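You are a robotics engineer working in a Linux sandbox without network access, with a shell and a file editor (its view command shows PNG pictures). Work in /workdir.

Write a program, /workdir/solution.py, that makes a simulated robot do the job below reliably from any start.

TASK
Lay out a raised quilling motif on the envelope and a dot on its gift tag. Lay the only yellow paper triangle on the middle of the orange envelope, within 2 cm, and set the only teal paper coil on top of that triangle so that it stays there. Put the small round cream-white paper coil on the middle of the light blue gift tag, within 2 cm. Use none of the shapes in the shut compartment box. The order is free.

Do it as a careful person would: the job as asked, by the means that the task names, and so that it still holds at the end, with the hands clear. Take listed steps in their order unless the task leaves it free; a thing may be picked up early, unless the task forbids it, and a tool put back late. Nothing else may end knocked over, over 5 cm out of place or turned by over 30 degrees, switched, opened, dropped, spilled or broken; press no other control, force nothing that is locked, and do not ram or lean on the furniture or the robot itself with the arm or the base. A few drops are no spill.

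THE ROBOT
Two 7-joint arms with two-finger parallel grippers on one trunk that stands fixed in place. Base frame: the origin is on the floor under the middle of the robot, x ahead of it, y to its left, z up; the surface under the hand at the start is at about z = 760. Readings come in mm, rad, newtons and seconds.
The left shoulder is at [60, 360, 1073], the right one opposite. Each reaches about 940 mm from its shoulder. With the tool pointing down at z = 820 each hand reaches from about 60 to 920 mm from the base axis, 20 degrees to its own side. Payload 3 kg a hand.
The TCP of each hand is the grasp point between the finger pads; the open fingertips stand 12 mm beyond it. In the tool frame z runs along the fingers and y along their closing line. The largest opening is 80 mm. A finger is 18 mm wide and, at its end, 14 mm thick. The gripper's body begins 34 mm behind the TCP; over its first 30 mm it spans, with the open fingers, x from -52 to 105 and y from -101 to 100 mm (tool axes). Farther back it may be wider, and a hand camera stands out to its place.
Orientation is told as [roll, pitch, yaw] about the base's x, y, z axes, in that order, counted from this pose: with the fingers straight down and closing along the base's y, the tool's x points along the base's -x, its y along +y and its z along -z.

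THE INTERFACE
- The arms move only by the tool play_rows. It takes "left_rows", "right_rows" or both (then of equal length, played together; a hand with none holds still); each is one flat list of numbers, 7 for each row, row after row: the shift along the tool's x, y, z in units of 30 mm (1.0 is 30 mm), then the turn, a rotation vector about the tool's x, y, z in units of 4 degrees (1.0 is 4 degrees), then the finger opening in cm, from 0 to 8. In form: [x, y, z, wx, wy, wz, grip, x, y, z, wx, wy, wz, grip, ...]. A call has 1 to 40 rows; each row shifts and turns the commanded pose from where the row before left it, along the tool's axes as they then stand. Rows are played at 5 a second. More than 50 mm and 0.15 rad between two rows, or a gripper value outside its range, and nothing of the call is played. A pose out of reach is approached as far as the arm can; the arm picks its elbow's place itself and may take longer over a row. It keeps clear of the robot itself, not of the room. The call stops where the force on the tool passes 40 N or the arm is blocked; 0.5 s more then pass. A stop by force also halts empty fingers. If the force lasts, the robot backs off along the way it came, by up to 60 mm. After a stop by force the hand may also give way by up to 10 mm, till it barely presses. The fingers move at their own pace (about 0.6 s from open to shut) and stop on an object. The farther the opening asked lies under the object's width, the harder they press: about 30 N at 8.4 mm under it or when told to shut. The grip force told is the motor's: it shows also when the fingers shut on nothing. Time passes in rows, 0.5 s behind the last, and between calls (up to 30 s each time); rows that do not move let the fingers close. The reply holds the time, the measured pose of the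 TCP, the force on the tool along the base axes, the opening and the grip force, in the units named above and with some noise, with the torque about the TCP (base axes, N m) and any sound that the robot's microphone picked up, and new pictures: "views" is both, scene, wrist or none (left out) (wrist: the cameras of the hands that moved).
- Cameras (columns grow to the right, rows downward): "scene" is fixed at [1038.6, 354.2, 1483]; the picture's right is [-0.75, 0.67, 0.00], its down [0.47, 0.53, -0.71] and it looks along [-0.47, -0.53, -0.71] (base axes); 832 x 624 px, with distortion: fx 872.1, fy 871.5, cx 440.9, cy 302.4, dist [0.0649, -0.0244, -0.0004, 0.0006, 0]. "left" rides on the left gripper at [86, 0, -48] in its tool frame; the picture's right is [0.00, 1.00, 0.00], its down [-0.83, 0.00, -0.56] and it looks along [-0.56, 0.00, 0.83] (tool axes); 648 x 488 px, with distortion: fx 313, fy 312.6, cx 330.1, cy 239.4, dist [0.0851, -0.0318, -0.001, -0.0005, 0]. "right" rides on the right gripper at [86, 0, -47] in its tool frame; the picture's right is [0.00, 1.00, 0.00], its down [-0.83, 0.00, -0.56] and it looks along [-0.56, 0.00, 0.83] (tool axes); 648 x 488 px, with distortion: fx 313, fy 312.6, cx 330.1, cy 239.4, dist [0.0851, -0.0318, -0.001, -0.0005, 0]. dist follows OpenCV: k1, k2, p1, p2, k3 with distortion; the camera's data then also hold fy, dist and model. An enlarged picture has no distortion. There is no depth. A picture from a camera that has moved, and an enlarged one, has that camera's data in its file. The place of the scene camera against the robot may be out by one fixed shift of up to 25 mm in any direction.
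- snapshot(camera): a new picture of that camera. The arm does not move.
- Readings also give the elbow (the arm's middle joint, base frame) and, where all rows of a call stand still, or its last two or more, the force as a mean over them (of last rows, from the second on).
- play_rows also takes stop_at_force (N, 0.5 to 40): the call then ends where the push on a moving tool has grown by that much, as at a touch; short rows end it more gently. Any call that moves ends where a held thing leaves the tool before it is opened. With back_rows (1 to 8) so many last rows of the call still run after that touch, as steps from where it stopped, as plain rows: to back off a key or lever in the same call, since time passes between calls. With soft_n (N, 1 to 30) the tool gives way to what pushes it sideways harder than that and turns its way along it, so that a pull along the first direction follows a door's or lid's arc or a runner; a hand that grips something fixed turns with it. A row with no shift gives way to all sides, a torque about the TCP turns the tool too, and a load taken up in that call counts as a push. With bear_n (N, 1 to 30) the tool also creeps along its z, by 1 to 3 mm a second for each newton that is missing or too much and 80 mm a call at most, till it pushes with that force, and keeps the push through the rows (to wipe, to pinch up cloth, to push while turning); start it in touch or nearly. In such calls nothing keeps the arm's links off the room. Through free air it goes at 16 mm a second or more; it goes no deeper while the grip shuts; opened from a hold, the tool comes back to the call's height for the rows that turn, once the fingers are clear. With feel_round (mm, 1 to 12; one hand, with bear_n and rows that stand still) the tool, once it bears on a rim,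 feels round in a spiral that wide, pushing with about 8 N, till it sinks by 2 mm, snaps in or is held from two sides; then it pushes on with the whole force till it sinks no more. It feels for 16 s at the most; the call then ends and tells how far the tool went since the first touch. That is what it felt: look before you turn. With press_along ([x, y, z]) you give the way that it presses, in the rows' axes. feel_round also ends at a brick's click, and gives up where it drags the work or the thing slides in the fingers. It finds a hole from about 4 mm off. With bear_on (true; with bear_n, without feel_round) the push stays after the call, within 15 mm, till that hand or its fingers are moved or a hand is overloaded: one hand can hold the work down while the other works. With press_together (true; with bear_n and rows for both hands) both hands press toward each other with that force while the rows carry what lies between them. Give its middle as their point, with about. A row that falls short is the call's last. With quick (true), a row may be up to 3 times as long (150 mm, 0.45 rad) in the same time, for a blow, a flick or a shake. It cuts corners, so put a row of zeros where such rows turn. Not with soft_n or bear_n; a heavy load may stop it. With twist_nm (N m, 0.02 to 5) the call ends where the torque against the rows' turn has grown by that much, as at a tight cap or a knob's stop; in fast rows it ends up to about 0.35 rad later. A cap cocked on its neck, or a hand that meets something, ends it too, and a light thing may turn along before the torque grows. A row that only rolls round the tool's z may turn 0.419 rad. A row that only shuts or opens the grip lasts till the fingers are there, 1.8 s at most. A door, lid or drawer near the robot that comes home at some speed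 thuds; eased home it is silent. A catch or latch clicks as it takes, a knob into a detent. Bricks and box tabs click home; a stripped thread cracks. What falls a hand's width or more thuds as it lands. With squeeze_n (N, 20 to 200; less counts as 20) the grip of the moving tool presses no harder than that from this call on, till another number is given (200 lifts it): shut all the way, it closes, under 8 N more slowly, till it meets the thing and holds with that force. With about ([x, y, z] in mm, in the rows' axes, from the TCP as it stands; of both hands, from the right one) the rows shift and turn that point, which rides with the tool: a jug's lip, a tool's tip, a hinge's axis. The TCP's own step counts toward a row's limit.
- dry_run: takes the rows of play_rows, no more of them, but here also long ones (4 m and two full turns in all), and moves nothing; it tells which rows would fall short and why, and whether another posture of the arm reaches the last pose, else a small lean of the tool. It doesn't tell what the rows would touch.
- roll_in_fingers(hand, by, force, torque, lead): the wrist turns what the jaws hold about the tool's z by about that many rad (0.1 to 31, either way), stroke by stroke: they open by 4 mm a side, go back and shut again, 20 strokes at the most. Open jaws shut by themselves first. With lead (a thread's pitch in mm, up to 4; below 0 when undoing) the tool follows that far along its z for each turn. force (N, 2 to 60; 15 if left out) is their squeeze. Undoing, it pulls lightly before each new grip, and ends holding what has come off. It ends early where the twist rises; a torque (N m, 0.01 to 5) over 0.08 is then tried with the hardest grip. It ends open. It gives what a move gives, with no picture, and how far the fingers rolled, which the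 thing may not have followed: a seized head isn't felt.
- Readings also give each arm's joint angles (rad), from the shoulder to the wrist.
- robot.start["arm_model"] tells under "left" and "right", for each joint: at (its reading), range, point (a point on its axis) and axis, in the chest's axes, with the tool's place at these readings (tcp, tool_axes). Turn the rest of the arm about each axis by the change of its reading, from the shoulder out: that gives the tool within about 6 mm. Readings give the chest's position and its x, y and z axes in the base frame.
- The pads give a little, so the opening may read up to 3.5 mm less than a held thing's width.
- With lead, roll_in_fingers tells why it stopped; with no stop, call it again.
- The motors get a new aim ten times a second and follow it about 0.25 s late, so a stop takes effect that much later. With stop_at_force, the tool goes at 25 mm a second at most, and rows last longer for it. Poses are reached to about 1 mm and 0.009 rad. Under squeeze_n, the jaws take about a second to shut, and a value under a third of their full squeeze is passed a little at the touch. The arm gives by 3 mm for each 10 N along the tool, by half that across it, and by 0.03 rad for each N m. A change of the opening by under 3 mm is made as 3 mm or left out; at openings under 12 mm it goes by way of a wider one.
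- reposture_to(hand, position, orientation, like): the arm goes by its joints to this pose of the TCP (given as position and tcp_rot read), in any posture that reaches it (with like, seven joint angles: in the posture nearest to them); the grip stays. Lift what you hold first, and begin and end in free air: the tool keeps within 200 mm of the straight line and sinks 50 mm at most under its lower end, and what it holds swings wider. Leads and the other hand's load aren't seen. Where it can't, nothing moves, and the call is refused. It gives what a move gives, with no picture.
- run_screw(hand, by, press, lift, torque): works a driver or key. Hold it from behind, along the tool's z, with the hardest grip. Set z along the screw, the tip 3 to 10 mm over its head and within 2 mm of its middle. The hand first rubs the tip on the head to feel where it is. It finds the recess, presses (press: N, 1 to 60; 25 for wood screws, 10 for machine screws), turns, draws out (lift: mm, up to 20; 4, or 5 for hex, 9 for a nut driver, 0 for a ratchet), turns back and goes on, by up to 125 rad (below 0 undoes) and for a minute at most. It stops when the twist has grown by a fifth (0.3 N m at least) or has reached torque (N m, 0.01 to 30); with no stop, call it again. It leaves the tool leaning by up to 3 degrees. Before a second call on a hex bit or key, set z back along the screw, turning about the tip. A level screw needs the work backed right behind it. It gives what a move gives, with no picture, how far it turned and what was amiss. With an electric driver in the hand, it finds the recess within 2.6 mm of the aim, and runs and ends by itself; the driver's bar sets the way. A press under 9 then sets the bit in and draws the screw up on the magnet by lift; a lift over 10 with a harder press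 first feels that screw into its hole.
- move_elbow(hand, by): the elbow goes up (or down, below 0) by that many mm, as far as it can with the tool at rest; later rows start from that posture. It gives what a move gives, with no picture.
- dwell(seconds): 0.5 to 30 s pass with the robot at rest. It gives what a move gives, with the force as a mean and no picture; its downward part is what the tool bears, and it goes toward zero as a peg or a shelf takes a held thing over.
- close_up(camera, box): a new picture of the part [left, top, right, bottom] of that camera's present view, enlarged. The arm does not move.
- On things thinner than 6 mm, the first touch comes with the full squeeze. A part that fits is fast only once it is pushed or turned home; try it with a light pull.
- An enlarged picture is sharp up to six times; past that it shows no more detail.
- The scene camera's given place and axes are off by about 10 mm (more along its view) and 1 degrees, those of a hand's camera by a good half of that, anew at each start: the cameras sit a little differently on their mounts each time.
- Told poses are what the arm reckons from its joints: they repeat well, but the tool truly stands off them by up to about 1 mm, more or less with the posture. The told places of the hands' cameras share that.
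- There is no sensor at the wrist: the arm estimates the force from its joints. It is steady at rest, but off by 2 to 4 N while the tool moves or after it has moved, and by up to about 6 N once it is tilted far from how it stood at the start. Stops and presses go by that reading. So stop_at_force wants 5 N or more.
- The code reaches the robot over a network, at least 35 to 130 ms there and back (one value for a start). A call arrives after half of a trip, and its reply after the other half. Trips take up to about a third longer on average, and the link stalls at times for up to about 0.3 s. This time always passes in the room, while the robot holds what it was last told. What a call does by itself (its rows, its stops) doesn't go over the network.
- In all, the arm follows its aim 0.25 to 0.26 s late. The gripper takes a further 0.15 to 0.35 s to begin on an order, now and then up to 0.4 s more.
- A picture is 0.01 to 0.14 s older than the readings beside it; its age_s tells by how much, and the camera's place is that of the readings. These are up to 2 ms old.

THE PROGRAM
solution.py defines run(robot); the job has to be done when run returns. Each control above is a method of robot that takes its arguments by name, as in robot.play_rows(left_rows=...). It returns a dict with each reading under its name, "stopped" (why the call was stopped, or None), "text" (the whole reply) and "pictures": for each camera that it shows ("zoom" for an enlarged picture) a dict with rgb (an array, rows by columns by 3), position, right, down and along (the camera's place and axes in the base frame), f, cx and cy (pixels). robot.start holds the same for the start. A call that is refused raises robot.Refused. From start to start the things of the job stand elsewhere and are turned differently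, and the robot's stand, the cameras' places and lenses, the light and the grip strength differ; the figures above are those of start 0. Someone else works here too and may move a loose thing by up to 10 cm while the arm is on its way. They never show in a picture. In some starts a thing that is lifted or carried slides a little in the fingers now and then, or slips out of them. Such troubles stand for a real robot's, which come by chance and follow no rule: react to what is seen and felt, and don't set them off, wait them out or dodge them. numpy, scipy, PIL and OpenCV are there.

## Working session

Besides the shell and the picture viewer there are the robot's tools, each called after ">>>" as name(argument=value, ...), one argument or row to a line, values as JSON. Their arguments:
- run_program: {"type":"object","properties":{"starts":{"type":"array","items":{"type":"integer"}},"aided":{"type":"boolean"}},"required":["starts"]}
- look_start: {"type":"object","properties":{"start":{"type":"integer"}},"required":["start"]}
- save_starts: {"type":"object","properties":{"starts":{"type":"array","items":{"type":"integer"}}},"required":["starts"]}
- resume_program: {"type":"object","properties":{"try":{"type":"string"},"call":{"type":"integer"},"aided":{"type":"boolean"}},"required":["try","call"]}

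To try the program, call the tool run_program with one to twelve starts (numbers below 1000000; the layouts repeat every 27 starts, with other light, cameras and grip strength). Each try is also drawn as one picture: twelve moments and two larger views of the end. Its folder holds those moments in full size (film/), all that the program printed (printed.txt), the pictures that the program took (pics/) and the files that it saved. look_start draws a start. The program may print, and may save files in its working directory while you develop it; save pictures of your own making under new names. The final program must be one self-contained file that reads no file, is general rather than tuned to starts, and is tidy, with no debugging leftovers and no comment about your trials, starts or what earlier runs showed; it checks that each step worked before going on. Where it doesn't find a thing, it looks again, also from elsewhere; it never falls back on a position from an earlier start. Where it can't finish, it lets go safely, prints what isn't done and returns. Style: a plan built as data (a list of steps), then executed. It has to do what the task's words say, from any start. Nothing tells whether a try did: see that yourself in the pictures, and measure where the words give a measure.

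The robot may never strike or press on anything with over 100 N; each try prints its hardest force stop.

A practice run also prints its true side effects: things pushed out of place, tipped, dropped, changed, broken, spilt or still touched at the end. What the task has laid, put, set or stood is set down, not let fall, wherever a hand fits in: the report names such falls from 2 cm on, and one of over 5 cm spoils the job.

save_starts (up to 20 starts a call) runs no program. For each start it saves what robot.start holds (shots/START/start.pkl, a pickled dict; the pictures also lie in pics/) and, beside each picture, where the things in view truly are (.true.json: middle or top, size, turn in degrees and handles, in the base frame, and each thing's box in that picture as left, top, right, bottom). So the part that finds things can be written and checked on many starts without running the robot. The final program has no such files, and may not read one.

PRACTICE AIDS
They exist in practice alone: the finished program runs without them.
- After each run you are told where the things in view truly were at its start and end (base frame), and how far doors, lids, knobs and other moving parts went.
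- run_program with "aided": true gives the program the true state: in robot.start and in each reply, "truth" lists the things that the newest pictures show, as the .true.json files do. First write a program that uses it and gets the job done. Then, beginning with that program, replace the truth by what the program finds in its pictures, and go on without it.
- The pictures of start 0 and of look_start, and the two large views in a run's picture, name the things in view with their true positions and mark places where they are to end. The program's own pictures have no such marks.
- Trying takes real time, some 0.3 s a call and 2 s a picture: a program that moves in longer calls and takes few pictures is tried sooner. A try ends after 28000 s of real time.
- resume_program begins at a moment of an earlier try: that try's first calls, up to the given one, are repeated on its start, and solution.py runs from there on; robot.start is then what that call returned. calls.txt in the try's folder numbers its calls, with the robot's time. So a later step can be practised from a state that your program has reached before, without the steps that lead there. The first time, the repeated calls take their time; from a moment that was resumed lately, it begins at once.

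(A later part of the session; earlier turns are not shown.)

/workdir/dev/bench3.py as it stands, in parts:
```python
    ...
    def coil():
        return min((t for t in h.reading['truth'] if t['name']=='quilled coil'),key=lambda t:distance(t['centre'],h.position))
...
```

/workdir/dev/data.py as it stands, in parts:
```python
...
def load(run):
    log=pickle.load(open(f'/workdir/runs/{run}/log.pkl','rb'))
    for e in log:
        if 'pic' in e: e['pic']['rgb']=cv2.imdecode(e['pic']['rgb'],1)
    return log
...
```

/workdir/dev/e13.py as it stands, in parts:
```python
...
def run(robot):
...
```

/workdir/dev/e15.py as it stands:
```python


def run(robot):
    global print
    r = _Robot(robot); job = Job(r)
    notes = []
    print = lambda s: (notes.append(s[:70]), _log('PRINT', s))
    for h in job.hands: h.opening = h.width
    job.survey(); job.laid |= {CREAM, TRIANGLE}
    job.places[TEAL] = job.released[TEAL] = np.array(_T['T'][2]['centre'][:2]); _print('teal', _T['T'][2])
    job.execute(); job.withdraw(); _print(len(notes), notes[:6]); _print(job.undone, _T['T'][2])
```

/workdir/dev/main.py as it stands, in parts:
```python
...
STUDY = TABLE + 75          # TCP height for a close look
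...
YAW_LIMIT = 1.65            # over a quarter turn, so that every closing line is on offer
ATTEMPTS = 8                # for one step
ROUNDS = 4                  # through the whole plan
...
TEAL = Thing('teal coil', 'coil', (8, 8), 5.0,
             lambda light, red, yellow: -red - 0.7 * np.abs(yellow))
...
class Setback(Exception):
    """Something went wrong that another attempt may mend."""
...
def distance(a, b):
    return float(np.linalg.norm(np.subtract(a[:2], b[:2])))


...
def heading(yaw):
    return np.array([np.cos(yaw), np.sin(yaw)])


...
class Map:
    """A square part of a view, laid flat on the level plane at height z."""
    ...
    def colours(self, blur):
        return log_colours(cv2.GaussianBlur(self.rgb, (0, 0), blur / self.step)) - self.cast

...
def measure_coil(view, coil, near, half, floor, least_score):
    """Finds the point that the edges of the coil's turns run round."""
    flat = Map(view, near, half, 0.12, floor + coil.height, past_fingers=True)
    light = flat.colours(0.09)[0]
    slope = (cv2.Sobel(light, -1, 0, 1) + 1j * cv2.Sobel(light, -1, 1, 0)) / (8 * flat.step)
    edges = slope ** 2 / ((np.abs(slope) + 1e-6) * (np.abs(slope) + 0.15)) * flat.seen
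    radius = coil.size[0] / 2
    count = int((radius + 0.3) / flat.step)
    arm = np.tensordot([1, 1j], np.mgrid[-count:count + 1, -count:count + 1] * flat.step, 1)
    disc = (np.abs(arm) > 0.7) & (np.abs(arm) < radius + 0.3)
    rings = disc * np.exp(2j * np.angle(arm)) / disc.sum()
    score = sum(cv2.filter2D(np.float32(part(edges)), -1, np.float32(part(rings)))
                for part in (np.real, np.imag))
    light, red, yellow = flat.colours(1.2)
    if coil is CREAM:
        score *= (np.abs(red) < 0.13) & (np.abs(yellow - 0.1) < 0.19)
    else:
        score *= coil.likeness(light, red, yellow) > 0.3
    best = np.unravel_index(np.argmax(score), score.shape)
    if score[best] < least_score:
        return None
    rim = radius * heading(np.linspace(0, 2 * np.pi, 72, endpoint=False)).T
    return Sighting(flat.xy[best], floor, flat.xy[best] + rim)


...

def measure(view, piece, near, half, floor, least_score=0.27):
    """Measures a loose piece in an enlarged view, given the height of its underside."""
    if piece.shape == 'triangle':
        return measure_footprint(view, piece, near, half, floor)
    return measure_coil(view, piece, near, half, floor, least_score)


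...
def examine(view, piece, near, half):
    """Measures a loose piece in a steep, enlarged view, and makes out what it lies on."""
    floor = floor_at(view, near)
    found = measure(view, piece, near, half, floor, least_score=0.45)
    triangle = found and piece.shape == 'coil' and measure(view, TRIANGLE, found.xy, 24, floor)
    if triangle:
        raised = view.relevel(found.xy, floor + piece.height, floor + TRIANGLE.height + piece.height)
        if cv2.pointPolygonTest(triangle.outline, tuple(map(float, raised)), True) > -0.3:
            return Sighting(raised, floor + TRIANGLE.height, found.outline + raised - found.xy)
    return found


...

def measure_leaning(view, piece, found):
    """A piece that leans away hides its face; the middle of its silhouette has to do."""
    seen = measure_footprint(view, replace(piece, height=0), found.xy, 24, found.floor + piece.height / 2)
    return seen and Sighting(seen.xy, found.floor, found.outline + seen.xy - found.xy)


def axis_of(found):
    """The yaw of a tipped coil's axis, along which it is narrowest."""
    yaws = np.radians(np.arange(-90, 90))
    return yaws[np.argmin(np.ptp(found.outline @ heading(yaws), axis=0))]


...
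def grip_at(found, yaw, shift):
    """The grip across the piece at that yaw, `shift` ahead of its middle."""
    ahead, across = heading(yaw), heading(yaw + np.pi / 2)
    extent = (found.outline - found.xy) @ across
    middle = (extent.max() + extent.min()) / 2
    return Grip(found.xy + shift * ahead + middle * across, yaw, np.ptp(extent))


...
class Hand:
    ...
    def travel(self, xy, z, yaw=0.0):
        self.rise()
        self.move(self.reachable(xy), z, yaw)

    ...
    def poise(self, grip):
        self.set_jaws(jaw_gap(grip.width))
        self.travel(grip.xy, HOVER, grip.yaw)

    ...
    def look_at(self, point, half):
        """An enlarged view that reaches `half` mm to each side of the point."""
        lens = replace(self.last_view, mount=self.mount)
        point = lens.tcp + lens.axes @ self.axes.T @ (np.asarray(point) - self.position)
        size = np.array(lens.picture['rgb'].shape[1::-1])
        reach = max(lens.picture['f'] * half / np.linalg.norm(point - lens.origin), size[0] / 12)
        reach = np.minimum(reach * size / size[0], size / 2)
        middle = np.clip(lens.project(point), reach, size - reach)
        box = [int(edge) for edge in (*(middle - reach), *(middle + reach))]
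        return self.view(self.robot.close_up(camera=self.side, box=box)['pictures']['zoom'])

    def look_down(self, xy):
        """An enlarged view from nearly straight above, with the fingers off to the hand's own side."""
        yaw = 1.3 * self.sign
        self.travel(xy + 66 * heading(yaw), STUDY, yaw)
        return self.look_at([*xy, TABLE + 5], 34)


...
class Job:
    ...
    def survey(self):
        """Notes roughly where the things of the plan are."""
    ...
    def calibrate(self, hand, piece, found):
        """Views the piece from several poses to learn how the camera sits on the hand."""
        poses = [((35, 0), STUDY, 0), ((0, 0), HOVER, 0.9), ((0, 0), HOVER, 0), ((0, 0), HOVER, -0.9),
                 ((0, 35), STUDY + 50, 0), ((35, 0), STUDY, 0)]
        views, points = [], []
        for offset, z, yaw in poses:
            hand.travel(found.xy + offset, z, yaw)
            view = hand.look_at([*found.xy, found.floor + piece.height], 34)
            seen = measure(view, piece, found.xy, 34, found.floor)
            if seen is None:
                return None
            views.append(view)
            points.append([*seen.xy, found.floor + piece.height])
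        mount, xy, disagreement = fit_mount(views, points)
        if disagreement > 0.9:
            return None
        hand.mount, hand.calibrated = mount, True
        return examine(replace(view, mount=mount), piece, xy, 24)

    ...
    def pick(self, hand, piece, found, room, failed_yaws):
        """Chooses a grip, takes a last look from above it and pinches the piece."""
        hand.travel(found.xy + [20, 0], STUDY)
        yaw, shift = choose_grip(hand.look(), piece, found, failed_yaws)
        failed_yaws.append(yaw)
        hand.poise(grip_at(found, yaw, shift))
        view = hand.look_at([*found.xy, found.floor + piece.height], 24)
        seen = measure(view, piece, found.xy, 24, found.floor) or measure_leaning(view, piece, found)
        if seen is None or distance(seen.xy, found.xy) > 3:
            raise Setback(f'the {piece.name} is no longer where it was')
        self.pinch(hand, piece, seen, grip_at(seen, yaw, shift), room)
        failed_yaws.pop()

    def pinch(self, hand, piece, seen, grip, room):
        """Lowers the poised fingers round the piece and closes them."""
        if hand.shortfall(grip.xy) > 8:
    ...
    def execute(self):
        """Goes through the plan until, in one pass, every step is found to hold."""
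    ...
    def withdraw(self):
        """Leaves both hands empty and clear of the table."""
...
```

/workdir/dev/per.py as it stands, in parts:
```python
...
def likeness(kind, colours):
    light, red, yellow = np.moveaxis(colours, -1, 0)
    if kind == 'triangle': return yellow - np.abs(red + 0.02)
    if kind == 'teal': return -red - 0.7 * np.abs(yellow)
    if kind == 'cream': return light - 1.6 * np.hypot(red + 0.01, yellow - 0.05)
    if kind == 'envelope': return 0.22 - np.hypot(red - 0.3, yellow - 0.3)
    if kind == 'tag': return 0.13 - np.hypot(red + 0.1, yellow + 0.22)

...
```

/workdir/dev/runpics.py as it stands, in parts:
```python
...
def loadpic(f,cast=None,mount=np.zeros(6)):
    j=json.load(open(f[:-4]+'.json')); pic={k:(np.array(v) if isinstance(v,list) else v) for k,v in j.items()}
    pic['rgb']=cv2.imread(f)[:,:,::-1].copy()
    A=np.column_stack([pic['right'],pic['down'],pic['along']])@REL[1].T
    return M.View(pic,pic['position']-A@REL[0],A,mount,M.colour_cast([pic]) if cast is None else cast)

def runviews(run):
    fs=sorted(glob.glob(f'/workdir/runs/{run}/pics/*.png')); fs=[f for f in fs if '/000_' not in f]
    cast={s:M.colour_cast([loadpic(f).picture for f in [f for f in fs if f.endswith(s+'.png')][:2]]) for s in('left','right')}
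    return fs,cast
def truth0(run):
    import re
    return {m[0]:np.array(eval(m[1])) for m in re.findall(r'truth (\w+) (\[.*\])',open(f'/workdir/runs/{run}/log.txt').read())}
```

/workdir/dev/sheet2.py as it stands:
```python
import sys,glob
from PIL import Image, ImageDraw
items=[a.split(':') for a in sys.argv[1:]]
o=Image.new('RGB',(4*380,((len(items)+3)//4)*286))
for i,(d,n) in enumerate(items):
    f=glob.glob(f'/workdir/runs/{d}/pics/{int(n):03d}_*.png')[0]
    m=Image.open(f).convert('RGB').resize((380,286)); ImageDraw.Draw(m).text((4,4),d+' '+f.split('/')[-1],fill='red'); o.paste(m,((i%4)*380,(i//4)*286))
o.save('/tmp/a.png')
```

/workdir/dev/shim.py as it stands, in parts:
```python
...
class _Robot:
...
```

View /tmp/a.png

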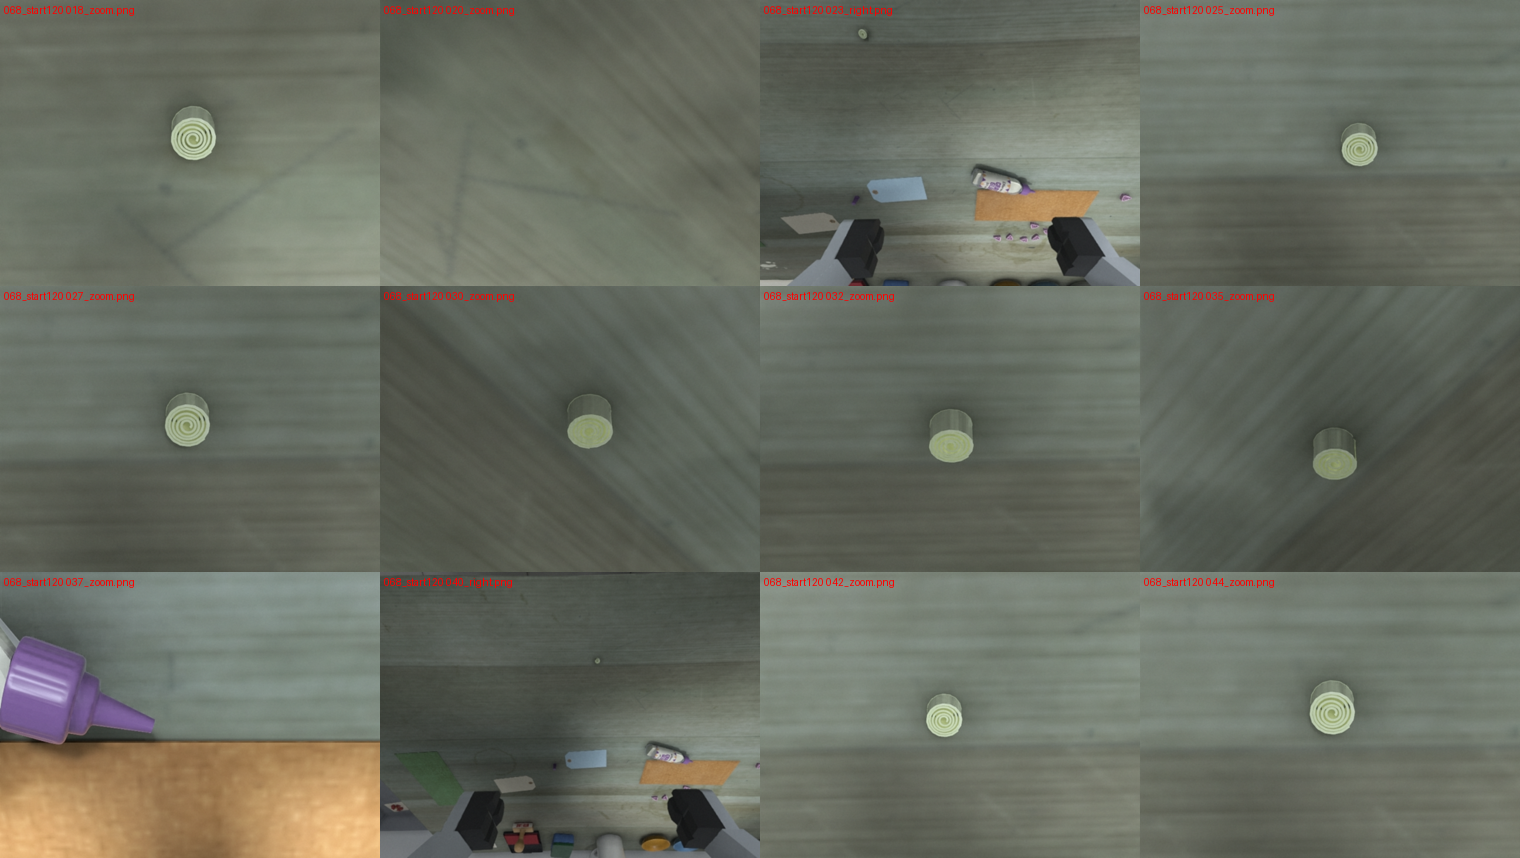

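```bash
cd /workdir/dev; cat > t20.py <<'E'
from runpics import *
def parts(view, coil, near, half, floor):
    flat = M.Map(view, near, half, 0.12, floor + coil.height, past_fingers=True)
    light = flat.colours(0.09)[0]
    slope = (cv2.Sobel(light, -1, 0, 1) + 1j * cv2.Sobel(light, -1, 1, 0)) / (8 * flat.step)
    out = []
    for soft in (0.15, 0.08, 0.04):
        edges = slope ** 2 / ((np.abs(slope) + 1e-6) * (np.abs(slope) + soft)) * flat.seen
        radius = coil.size[0] / 2
        count = int((radius + 0.3) / flat.step)
        arm = np.tensordot([1, 1j], np.mgrid[-count:count + 1, -count:count + 1] * flat.step, 1)
        disc = (np.abs(arm) > 0.7) & (np.abs(arm) < radius + 0.3)
        rings = disc * np.exp(2j * np.angle(arm)) / disc.sum()
        score = sum(cv2.filter2D(np.float32(part(edges)), -1, np.float32(part(rings))) for part in (np.real, np.imag))
        b = np.unravel_index(np.argmax(score), score.shape)
        far = np.linalg.norm(flat.xy - flat.xy[b], axis=-1) > 6
        out.append((score[b], score[far].max(), flat.xy[b], flat.colours(1.2)[:, b[0], b[1]]))
    return out
if __name__ == '__main__':
    fs, cast = runviews('068_start120')
    for n in (25, 27, 30, 32, 35, 44, 47):
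        f = [f for f in fs if f'/{n:03d}_' in f][0]
        v = loadpic(f, cast['right'])
        o = parts(v, M.CREAM, np.array([382, -164.]), 34, 760)
        print(n, ' | '.join(f'{a:.2f} {b:.2f} {c}' for a, b, c, d in o), o[0][3], v.picture['rgb'].mean())
E
python3 t20.py
```

```text
25 0.55 0.07 [ 382.12 -163.76] | 0.64 0.09 [ 381.76 -163.64] | 0.70 0.12 [ 381.88 -163.64] [ 5.06 -0.02  0.15] 103.98374464514606
27 0.60 0.08 [ 381.88 -164.12] | 0.68 0.10 [ 381.88 -164.12] | 0.75 0.13 [ 381.88 -164.12] [ 5.01 -0.02  0.16] 97.7129682334885
30 0.27 0.17 [ 378.64 -160.88] | 0.33 0.21 [ 378.64 -160.88] | 0.39 0.24 [ 378.64 -161.36] [ 4.91 -0.02  0.2 ] 87.06011772245834
32 0.29 0.19 [ 386.68 -163.28] | 0.35 0.23 [ 386.68 -163.28] | 0.42 0.27 [ 386.44 -163.04] [ 4.99 -0.02  0.2 ] 96.47244463839978
35 0.25 0.20 [ 388.96 -169.88] | 0.31 0.25 [ 388.96 -169.88] | 0.36 0.29 [ 388.96 -169.88] [ 4.87 -0.02  0.2 ] 84.32344477332524
44 0.60 0.08 [ 381.88 -163.88] | 0.68 0.10 [ 381.88 -163.88] | 0.75 0.14 [ 381.64 -163.76] [ 5.13 -0.01  0.16] 111.93176039769277
47 0.26 0.18 [ 378.52 -160.52] | 0.33 0.22 [ 378.64 -161.12] | 0.39 0.26 [ 378.64 -161.12] [ 4.84 -0.02  0.2 ] 80.49433523915536
```

```bash
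cd /workdir/dev; cat > t21.py <<'E'
from runpics import *
import os
from multiprocessing import Pool
def best(view, coil, near):
    flat = M.Map(view, near, 24, 0.12, 765.5, past_fingers=True)
    light = flat.colours(0.09)[0]
    slope = (cv2.Sobel(light, -1, 0, 1) + 1j * cv2.Sobel(light, -1, 1, 0)) / (8 * flat.step)
    edges = slope ** 2 / ((np.abs(slope) + 1e-6) * (np.abs(slope) + 0.15)) * flat.seen
    radius = coil.size[0] / 2
    count = int((radius + 0.3) / flat.step)
    arm = np.tensordot([1, 1j], np.mgrid[-count:count + 1, -count:count + 1] * flat.step, 1)
    disc = (np.abs(arm) > 0.7) & (np.abs(arm) < radius + 0.3)
    rings = disc * np.exp(2j * np.angle(arm)) / disc.sum()
    score = sum(cv2.filter2D(np.float32(part(edges)), -1, np.float32(part(rings))) for part in (np.real, np.imag))
    b = np.unravel_index(np.argmax(score), score.shape)
    return score[b], flat.colours(1.2)[:, b[0], b[1]]
def one(run):
    cv2.setNumThreads(1)
    out = []
    try: fs, cast = runviews(run)
    except Exception: return out
    side = 'right'
    for f in fs:
        if 'zoom' not in f: side = f[:-4].split('_')[-1]; continue
        v = loadpic(f, cast[side]); p = v.picture
        h, w = p['rgb'].shape[:2]
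        ray = p['along'] + p['right'] * (w / 2 - p['cx']) / p['f'] + p['down'] * (h / 2 - p['cy']) / p['f']
        near = (p['position'] + ray * (765 - p['position'][2]) / ray[2])[:2]
        if v.tcp[2] < 805: continue
        s, c = best(v, M.CREAM, near)
        kind = 'teal' if M.TEAL.likeness(*c) > 0.3 else 'tri' if c[2] > 0.4 else 'cream'
        if kind == 'teal': s, c = best(v, M.TEAL, near)
        out.append((run, os.path.basename(f), kind, 'hover' if v.tcp[2] < 820 else 'study' if v.tcp[2] < 850 else 'high', float(s), c.tolist()))
    return out
if __name__ == '__main__':
    runs = [os.path.basename(r) for pre in ('032', '036', '037', '038', '045', '061') for r in sorted(glob.glob(f'/workdir/runs/{pre}_*'))]
    with Pool(os.cpu_count()) as P: rows = sum(P.map(one, runs), [])
    pickle.dump(rows, open('/tmp/rows.pkl', 'wb'))
    for kind in ('cream', 'teal'):
        for pose in ('study', 'hover', 'high'):
            R = sorted([r for r in rows if r[2] == kind and r[3] == pose and r[4] > 0.17], key=lambda r: r[4])
            if not R: continue
            s = np.array([r[4] for r in R]); c = np.array([r[5] for r in R if r[4] > 0.25])
            print(kind, pose, len(R), 'score pct', np.percentile(s, [0, 2, 10, 50, 100]), 'red', np.percentile(c[:, 1], [0, 2, 98, 100]), 'yel', np.percentile(c[:, 2], [0, 2, 98, 100]))
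            print('    ', [(r[0][4:], r[1][:3], round(r[4], 2)) for r in R[:6]])
E
nproc; time python3 t21.py
```

```text
2
cream study 364 score pct [0.35 0.53 0.56 0.65 0.72] red [-0.21 -0.07  0.43  0.44] yel [-0.49  0.08  0.17  0.22]
     [('start221', '056', 0.35), ('start309', '286', 0.36), ('start309', '238', 0.37), ('start215', '015', 0.45), ('start215', '017', 0.45), ('start215', '029', 0.46)]
cream hover 245 score pct [0.31 0.34 0.41 0.57 0.71] red [-0.04 -0.03 -0.01  0.01] yel [0.07 0.11 0.22 0.23]
     [('start302', '035', 0.31), ('start319', '025', 0.33), ('start231', '026', 0.33), ('start223', '023', 0.34), ('start223', '042', 0.34), ('start309', '026', 0.34)]
cream high 61 score pct [0.49 0.56 0.59 0.67 0.74] red [-0.03 -0.03  0.02  0.05] yel [-0.03  0.04  0.17  0.19]
     [('start215', '027', 0.49), ('start223', '028', 0.55), ('start220', '037', 0.56), ('start302', '037', 0.57), ('start231', '028', 0.58), ('start304', '028', 0.58)]
teal study 392 score pct [0.44 0.62 0.7  0.73 0.79] red [-1.09 -1.04 -0.86 -0.59] yel [0.03 0.08 0.19 0.24]
     [('start309', '416', 0.44), ('start309', '128', 0.44), ('start309', '736', 0.44), ('start309', '191', 0.44), ('start209', '147', 0.47), ('start302', '138', 0.62)]
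teal hover 78 score pct [0.5  0.6  0.65 0.74 0.78] red [-1.18 -1.18 -0.91 -0.91] yel [0.08 0.08 0.18 0.19]
     [('start302', '117', 0.5), ('start206', '131', 0.6), ('start320', '119', 0.61), ('start323', '128', 0.61), ('start215', '128', 0.61), ('start321', '150', 0.63)]
teal high 1 score pct [0.76 0.76 0.76 0.76 0.76] red [-0.88 -0.88 -0.88 -0.88] yel [0.1 0.1 0.1 0.1]
     [('start310', '109', 0.76)]
real	4m35.737s
user	8m10.913s
sys	0m23.855s
```

```bash
cd /workdir; python3 - <<'E'
import pickle,subprocess
rows=pickle.load(open('/tmp/rows.pkl','rb'))
R=sorted([r for r in rows if r[2]=='cream' and r[3]=='study' and r[4]>0.17],key=lambda r:r[4])
for r in R[:14]: print(r[0],r[1],round(r[4],2),[round(x,2) for x in r[5]])
T=sorted([r for r in rows if r[2]=='tri'],key=lambda r:-r[4]); print('tri',[(round(r[4],2),round(r[5][2],2)) for r in T[:5]],len(T), min(r[5][2] for r in T))
subprocess.run(['python3','dev/sheet2.py']+[f'{r[0]}:{r[1][:3]}' for r in R[:4]])
E
```

```text
036_start221 056_zoom.png 0.35 [5.04, -0.02, 0.15]
045_start309 286_zoom.png 0.36 [4.45, 0.43, 0.02]
045_start309 238_zoom.png 0.37 [4.52, 0.43, 0.01]
036_start215 015_zoom.png 0.45 [5.28, -0.02, 0.16]
036_start215 017_zoom.png 0.45 [5.21, -0.02, 0.17]
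036_start215 029_zoom.png 0.46 [5.24, -0.02, 0.17]
037_start228 016_zoom.png 0.52 [5.02, -0.02, 0.14]
037_start228 026_zoom.png 0.53 [5.13, -0.02, 0.13]
045_start309 750_zoom.png 0.54 [4.59, -0.21, -0.49]
036_start214 018_zoom.png 0.54 [5.23, -0.01, 0.14]
045_start302 015_zoom.png 0.54 [5.07, -0.02, 0.12]
045_start309 1678_zoom.png 0.54 [4.65, 0.43, 0.08]
045_start309 1378_zoom.png 0.54 [4.69, 0.43, 0.07]
045_start309 1099_zoom.png 0.55 [4.65, 0.43, 0.08]
tri [(0.75, 0.96), (0.75, 0.96), (0.74, 1.02), (0.74, 1.03), (0.74, 0.96)] 897 0.6392068862915039
```

View /tmp/a.png

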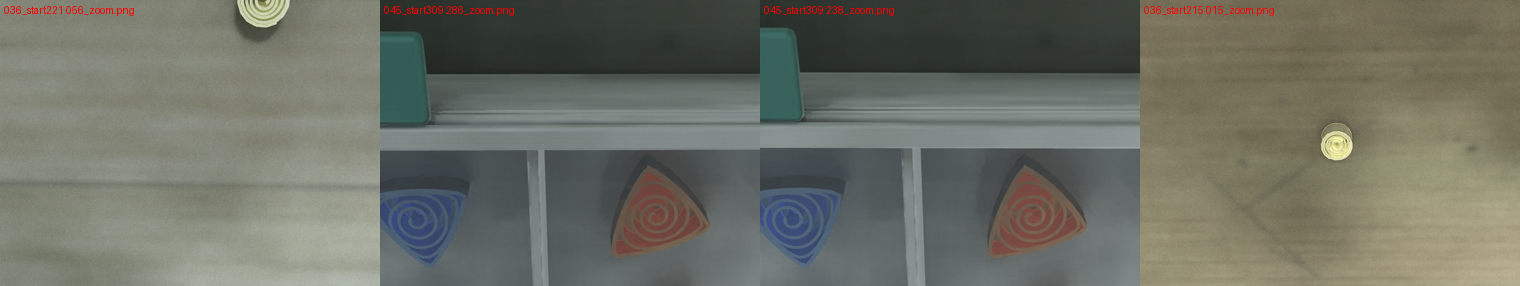

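```bash
cd /workdir/dev; cat > t22.py <<'E'
from runpics import *
import os, re
from multiprocessing import Pool
src = open('main.py').read()
src = src.replace("    if score[best] < least_score:\n        return None\n", "    return float(score[best]), flat.xy[best]\n")
import types; N = types.ModuleType('N'); sys.modules['N'] = N; exec(compile(src, 'N', 'exec'), N.__dict__)
def one(run):
    cv2.setNumThreads(1)
    fs, cast = runviews(run); zs = [f for f in fs if 'zoom' in f]
    L = open(f'/workdir/runs/{run}/log.txt').read().split('\n')
    out = []; k = -1
    for line in L:
        if 'close_up' in line and '#' in line: k += 1; side = line.split()[-1]
        m = re.match(r'examine \[view (cream|teal) coil (\[.*?\]) (\d+)\] => None', line)
        t = re.match(r'measure_tipped \[view (cream|teal) coil \[.*?\]\] => S\((\[.*?\])', line)
        if m or t:
            g = m or t; coil = N.CREAM if g[1] == 'cream' else N.TEAL
            near = np.array([float(x) for x in g[2].strip('[]').split()])
            s, xy = N.measure_coil(loadpic(zs[k], cast[side]), coil, near, int(m[3]) if m else 9, 760.5, 0)
            out.append(('false' if m else 'tipped', g[1], round(s, 2), run, os.path.basename(zs[k])[:-9], np.round(xy).tolist()))
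    return out
if __name__ == '__main__':
    with Pool(2) as P: rows = sum(P.map(one, ['068_start120', '068_start324', '059_start309', '058_start111', '059_start112'], 1), [])
    for kind in ('false', 'tipped'):
        for c in ('cream', 'teal'):
            R = sorted([r for r in rows if r[0] == kind and r[1] == c], key=lambda r: -r[2])
            print(kind, c, len(R), [r[2] for r in R[:14]]); print('   ', [r[3:] for r in R[:4]])
E
time python3 t22.py
```

```text
false cream 117 [0.34, 0.34, 0.29, 0.28, 0.28, 0.28, 0.28, 0.28, 0.28, 0.28, 0.27, 0.27, 0.27, 0.27]
    [('059_start309', '284', [845.0, -500.0]), ('059_start309', '416', [845.0, -500.0]), ('059_start112', '290', [633.0, -105.0]), ('059_start309', '124', [655.0, 36.0])]
false teal 10 [0.39, 0.28, 0.24, 0.22, 0.22, 0.21, 0.19, 0.19, 0.19, 0.18]
    [('068_start324', '562', [673.0, 27.0]), ('068_start120', '266', [590.0, 87.0]), ('068_start324', '332', [732.0, -14.0]), ('068_start120', '241', [631.0, 62.0])]
tipped cream 40 [0.69, 0.28, 0.28, 0.28, 0.28, 0.28, 0.27, 0.27, 0.27, 0.27, 0.27, 0.27, 0.27, 0.27]
    [('058_start111', '243', [737.0, -73.0]), ('058_start111', '209', [759.0, -13.0]), ('059_start112', '156', [643.0, -73.0]), ('059_start112', '205', [628.0, -74.0])]
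tipped teal 12 [0.24, 0.23, 0.23, 0.21, 0.21, 0.2, 0.19, 0.19, 0.18, 0.17, 0.16, 0.15]
    [('068_start120', '575', [650.0, 98.0]), ('068_start120', '268', [590.0, 91.0]), ('068_start120', '555', [661.0, 40.0]), ('068_start120', '224', [651.0, 63.0])]
real	0m17.419s
user	0m30.663s
sys	0m2.804s
```

```bash
cd /workdir; python3 - <<'E'
p='dev/main.py'; s=open(p).read()
def rep(old,new):
    global s
    assert s.count(old)==1,(old,s.count(old))
    s=s.replace(old,new)
rep('''ATTEMPTS = 8 ''','''RECOGNISED = 0.38           # ring score from which something counts as a coil
CONFIRMED = 0.27            # ring score that will do for a coil that is known to be there
ATTEMPTS = 8 ''')
rep('least_score=0.27):','least_score=CONFIRMED):')
rep('measure(view, piece, near, half, floor, least_score=0.45)','measure(view, piece, near, half, floor, RECOGNISED)')
rep('floor, least_score=0.45)','floor, RECOGNISED)')
a=s.index('def measure_leaning('); b=s.index('def axis_of(')
s=s[:a]+s[b:]
rep('''        failed_yaws.append(yaw)
        hand.poise(grip_at(found, yaw, shift))
        view = hand.look_at([*found.xy, found.floor + piece.height], 24)
        seen = measure(view, piece, found.xy, 24, found.floor) or measure_leaning(view, piece, found)
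        if seen is None or distance(seen.xy, found.xy) > 3:
            raise Setback(f'the {piece.name} is no longer where it was')
        self.pinch''','''        hand.poise(grip_at(found, yaw, shift))
        view = hand.look_at([*found.xy, found.floor + piece.height], 24)
        seen = measure(view, piece, found.xy, 24, found.floor)
        if seen is None:    # it may only lean away, or lie in the hand's shadow
            seen = measure(hand.look_down(found.xy), piece, found.xy, 24, found.floor)
            hand.poise(grip_at(found, yaw, shift))
        if seen is None or distance(seen.xy, found.xy) > 3:
            raise Setback(f'the {piece.name} is no longer where it was')
        failed_yaws.append(yaw)
        self.pinch''')
rep('''        """Views the piece from several poses to learn how the camera sits on the hand."""
''','''        """Views the piece from several poses to learn how the camera sits on the hand.

        Where a pose shows too little, a steeper view with less shade takes its place.
        """
''')
rep('''            hand.travel(found.xy + offset, z, yaw)
            view = hand.look_at([*found.xy, found.floor + piece.height], 34)
            seen = measure(view, piece, found.xy, 34, found.floor)
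            if seen is None:
                return None
''','''            for place, height in ((found.xy + offset, z), (found.xy + 35 * heading(yaw), STUDY)):
                hand.travel(place, height, yaw)
                view = hand.look_at([*found.xy, found.floor + piece.height], 34)
                seen = measure(view, piece, found.xy, 34, found.floor)
                if seen:
                    break
            else:
                return None
''')
open(p,'w').write(s)
E
awk 'length > 110 {print FNR": "length}' dev/main.py
cat > dev/e19.py <<'E'


def run(robot):
    global CONFIRMED
    r = _Robot(robot); job = Job(r)
    job.survey()
    # make every hover view of a coil blind, as a deep shadow would
    plain = measure_coil
    globals()['measure_coil'] = lambda view, *a: None if view.tcp[2] < 820 else plain(view, *a)
    job.execute(); job.withdraw(); print(job.undone)
E
cat dev/main.py dev/shim.py dev/e19.py > solution.py; sed -n 14,19p runs/068_start120/calls.txt
```

```text
14 27.8 s close_up
15 30.8 s play_rows
16 30.9 s close_up
17 33.9 s play_rows
18 34.0 s snapshot
19 36.2 s play_rows
```

>>> resume_program(
  try="068_start120",
  call=18,
  aided=true,
)

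```text
start 120: the program ran to its end; ended at 473 s after 251 calls; force stops 0; side effects: none; picture: runs/069_start120/film.png
truly, at the start (base frame, mm): quilled triangle middle [501.0, 205.0, 762.0], turned 119.0 degrees; gift envelope middle [650.0, 50.0, 760.0], turned -91.0 degrees; quilled coil middle [497.0, 288.0, 762.0], turned -30.0 degrees; quilled coil middle [428.0, -88.0, 762.0], turned 129.0 degrees; gift tag middle [605.0, -180.0, 760.0], turned 94.0 degrees; craft glue tip cap middle [620.0, -250.0, 767.0], turned -90.0 degrees; quilled triangle middle [621.0, 193.0, 762.0], turned -90.0 degrees; gift tag middle [690.0, -350.0, 760.0], turned -82.0 degrees; orange envelope end middle [651.0, 124.0, 760.0], turned to 0.1 degrees (shut 0.0, open 70.0); orange envelope flap middle [649.0, -34.0, 760.0], turned to -0.0 degrees (shut 0.0, open 178.0); tweezer leg middle [614.0, 444.0, 765.0], turned to -0.0 degrees (shut 0.0, open 6.0); craft glue bottle middle [578.0, -15.0, 772.0], turned -20.0 degrees; orange envelope end middle [649.0, -24.0, 761.0], turned to -0.6 degrees (shut 0.0, open 70.0); craft tweezers middle [620.0, 444.0, 765.0], turned -78.0 degrees; quilled triangle middle [724.0, 417.0, 766.0], turned -90.0 degrees; quilled triangle middle [748.0, 415.0, 766.0], turned -90.0 degrees
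truly, at the end (base frame, mm): quilled triangle middle [650.0, 49.0, 764.0], turned 157.0 degrees; gift envelope middle [650.0, 50.0, 760.0], turned -91.0 degrees; quilled coil middle [651.0, 48.0, 769.0], turned 162.0 degrees; quilled coil middle [604.0, -180.0, 763.0], turned 127.0 degrees; gift tag middle [605.0, -180.0, 760.0], turned 95.0 degrees; green envelope end middle [596.0, -529.0, 760.0], turned to 0.1 degrees (shut 0.0, open 70.0); gift envelope middle [670.0, -525.0, 760.0], turned 3.0 degrees; craft glue tip cap middle [620.0, -250.0, 767.0], turned -90.0 degrees; gift tag middle [690.0, -350.0, 760.0], turned -82.0 degrees; green envelope end middle [744.0, -521.0, 761.0], turned to -0.6 degrees (shut 0.0, open 70.0); quilled triangle middle [621.0, 193.0, 762.0], turned -90.0 degrees; compartment box middle [772.0, 495.0, 772.0], turned -90.0 degrees
truly, parts that move: orange envelope end turns from 0 (shut) to 70 (open) degrees: 0.1 at the start, 0 to 0.1 on the way, 0.1 at the end; orange envelope flap turns from 0 (shut) to 178 (open) degrees: -0 at the start, -0 to -0 on the way, -0 at the end; tweezer leg turns from 0 (shut) to 6 (open) degrees: -0 at the start, -0 to -0 on the way, -0 at the end; orange envelope end turns from 0 (shut) to 70 (open) degrees: -0.6 at the start, -1.1 to -0.5 on the way, -1.1 at the end; orange envelope end turns from 0 (shut) to 70 (open) degrees: 0.1 at the start, -0.6 to 0.1 on the way, -0.6 at the end; green envelope end turns from 0 (shut) to 70 (open) degrees: 0.1 at the start, 0.1 to 0.1 on the way, 0.1 at the end; green envelope end turns from 0 (shut) to 70 (open) degrees: 0.1 at the start, 0.1 to 0.1 on the way, 0.1 at the end; green envelope end turns from 0 (shut) to 70 (open) degrees: -0.6 at the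 start, -0.6 to -0.6 on the way, -0.6 at the end
Setback: the teal coil slipped out of the fingers.
Checked: the teal coil lies 78 mm from the middle of the yellow triangle.
Setback: the teal coil slipped out of the fingers.
{}
```

```bash
cd /workdir; f=runs/069_start120/log.txt; grep -E "^fit_mount" $f | sed 's/.*=>//' ; grep -E "^locate \[ (cream|teal)|^tip_back|^topple|^pick|^fault \[ teal|\* teal.*tilt [1-9][0-9]" $f | cut -c1-130 | head -24; cat dev/main.py dev/shim.py dev/e15.py > solution.py
```

```text
 [[-1.  -5.5  4.  -0.   0.   0. ] [ 380.7 -169.3] 0.23]
 [[ 2.8  3.  -2.6  0.   0.  -0. ] [501.9 203.7] 0.21]
locate [ cream coil [ 604.1 -175.6]] => [right S([ 380.5 -169.1],760.0)]
pick [ right cream coil S([ 380.5 -169.1],760.0)  []] => None
locate [ cream coil [ 604.  -180.4]] => [right S([ 604.5 -180.7],760.0)]
pick [ left yellow triangle S([501.8 203.8],760.0)  []] => None
fault [ teal coil] => it has not been set down there
locate [ teal coil [651.  49.]] => [left S([497.  287.9],760.0)]
pick [ left teal coil S([497.  287.9],760.0)  []] => None
      * teal [651.0, 83.0, 774.0] -> [652.0, 60.0, 765.0] yaw -28.0 tilt 90
fault [ teal coil] => it has not been set down there
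locate [ teal coil [651.   48.8]] => [left S([651.2  59.6],761.0)]
      * teal [652.0, 60.0, 765.0] -> [650.0, 58.0, 765.0] yaw -32.0 tilt 91
      * teal [650.0, 58.0, 765.0] -> [651.0, 59.0, 798.0] yaw -32.0 tilt 91
      * teal [651.0, 59.0, 798.0] -> [631.0, 100.0, 798.0] yaw -89.0 tilt 90
      * teal [631.0, 100.0, 798.0] -> [630.0, 100.0, 774.0] yaw -89.0 tilt 90
      * teal [630.0, 100.0, 774.0] -> [596.0, 87.0, 774.0] yaw -89.0 tilt 90
      * teal [596.0, 87.0, 774.0] -> [596.0, 87.0, 771.0] yaw -89.0 tilt 90
      * teal [596.0, 87.0, 771.0] -> [596.0, 87.0, 764.0] yaw -92.0 tilt 90
topple [ left teal coil S([595.5  85.8],760.0) 1] => None
tip_back [ left teal coil S([651.2  59.6],761.0)] => None
locate [ teal coil [651.   48.8]] => [left S([582.9  86.1],760.0)]
fault [ teal coil] => the teal coil lies 78 mm from the middle of the yellow triangle
locate [ teal coil [651.3  48.7]] => [left S([582.6  85.8],760.0)]
pick [ left teal coil S([582.6  85.8],760.0)  []] => None
fault [ teal coil] => it has not been set down there
```

>>> resume_program(
  try="045_start309",
  call=187,
  aided=true,
)

```text
start 309: the program ran to its end; ended at 474 s after 100 calls; force stops 0; side effects: none; picture: runs/070_start309/film.png
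truly, at the start (base frame, mm): quilled triangle middle [501.0, 205.0, 762.0], turned 119.0 degrees; gift envelope middle [650.0, 50.0, 760.0], turned -91.0 degrees; quilled coil middle [497.0, 288.0, 762.0], turned -30.0 degrees; quilled coil middle [428.0, -88.0, 762.0], turned 129.0 degrees; gift tag middle [605.0, -180.0, 760.0], turned 94.0 degrees; craft glue tip cap middle [620.0, -250.0, 767.0], turned -90.0 degrees; orange envelope flap middle [649.0, -34.0, 760.0], turned to -0.0 degrees (shut 0.0, open 178.0); craft glue bottle middle [578.0, -15.0, 772.0], turned -20.0 degrees; orange envelope end middle [649.0, -24.0, 761.0], turned to -0.6 degrees (shut 0.0, open 70.0); quilled triangle middle [621.0, 193.0, 762.0], turned -90.0 degrees; gift tag middle [690.0, -350.0, 760.0], turned -82.0 degrees; craft glue nozzle middle [593.0, 28.0, 772.0], turned -20.0 degrees; quilled triangle middle [750.0, 0.0, 763.0], turned -90.0 degrees; orange envelope end middle [651.0, 124.0, 760.0], turned to 0.1 degrees (shut 0.0, open 70.0); quilled triangle middle [743.0, 26.0, 762.0], turned -90.0 degrees; quilled triangle middle [703.0, 66.0, 762.0], turned -90.0 degrees
truly, at the end (base frame, mm): quilled triangle middle [640.0, 53.0, 764.0], turned 124.0 degrees; gift envelope middle [651.0, 50.0, 760.0], turned -91.0 degrees; quilled coil middle [641.0, 52.0, 769.0], turned -89.0 degrees; quilled coil middle [604.0, -181.0, 763.0], turned 130.0 degrees; gift tag middle [605.0, -180.0, 760.0], turned 95.0 degrees; green envelope end middle [596.0, -529.0, 760.0], turned to 0.1 degrees (shut 0.0, open 70.0); gift envelope middle [670.0, -525.0, 760.0], turned 3.0 degrees; craft glue tip cap middle [620.0, -250.0, 767.0], turned -90.0 degrees; gift tag middle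 [690.0, -350.0, 760.0], turned -82.0 degrees; green envelope end middle [744.0, -521.0, 761.0], turned to -0.6 degrees (shut 0.0, open 70.0); quilled triangle middle [621.0, 193.0, 762.0], turned -90.0 degrees; compartment box middle [772.0, 495.0, 772.0], turned -90.0 degrees
truly, parts that move: orange envelope flap turns from 0 (shut) to 178 (open) degrees: -0 at the start, -0 to -0 on the way, -0 at the end; orange envelope end turns from 0 (shut) to 70 (open) degrees: -0.6 at the start, -0.6 to -0.6 on the way, -0.6 at the end; orange envelope end turns from 0 (shut) to 70 (open) degrees: 0.1 at the start, 0 to 0.1 on the way, 0.1 at the end; green envelope end turns from 0 (shut) to 70 (open) degrees: 0.1 at the start, 0.1 to 0.1 on the way, 0.1 at the end; orange envelope end turns from 0 (shut) to 70 (open) degrees: 0.1 at the start, -0.6 to 0.1 on the way, -0.6 at the end; tweezer leg turns from 0 (shut) to 6 (open) degrees: -0 at the start, -0 to -0 on the way, -0 at the end; green envelope end turns from 0 (shut) to 70 (open) degrees: 0.1 at the start, 0.1 to 0.1 on the way, 0.1 at the end; green envelope end turns from 0 (shut) to 70 (open) degrees: -0.6 at the start, -0.6 to -0.6 on the way, -0.6 at the end
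teal {'name': 'quilled coil', 'centre': [656.0, 51.0, 765.0], 'size': [8.0, 8.0, 5.0], 'yaw': -86.0, 'tilt': 34, 'foot_top_z': [761.0, 770.0]}
0 []
{} {'name': 'quilled coil', 'centre': [641.0, 52.0, 769.0], 'size': [8.0, 8.0, 5.0], 'yaw': -89.0, 'tilt': 0, 'foot_top_z': [766.0, 771.0]}
```

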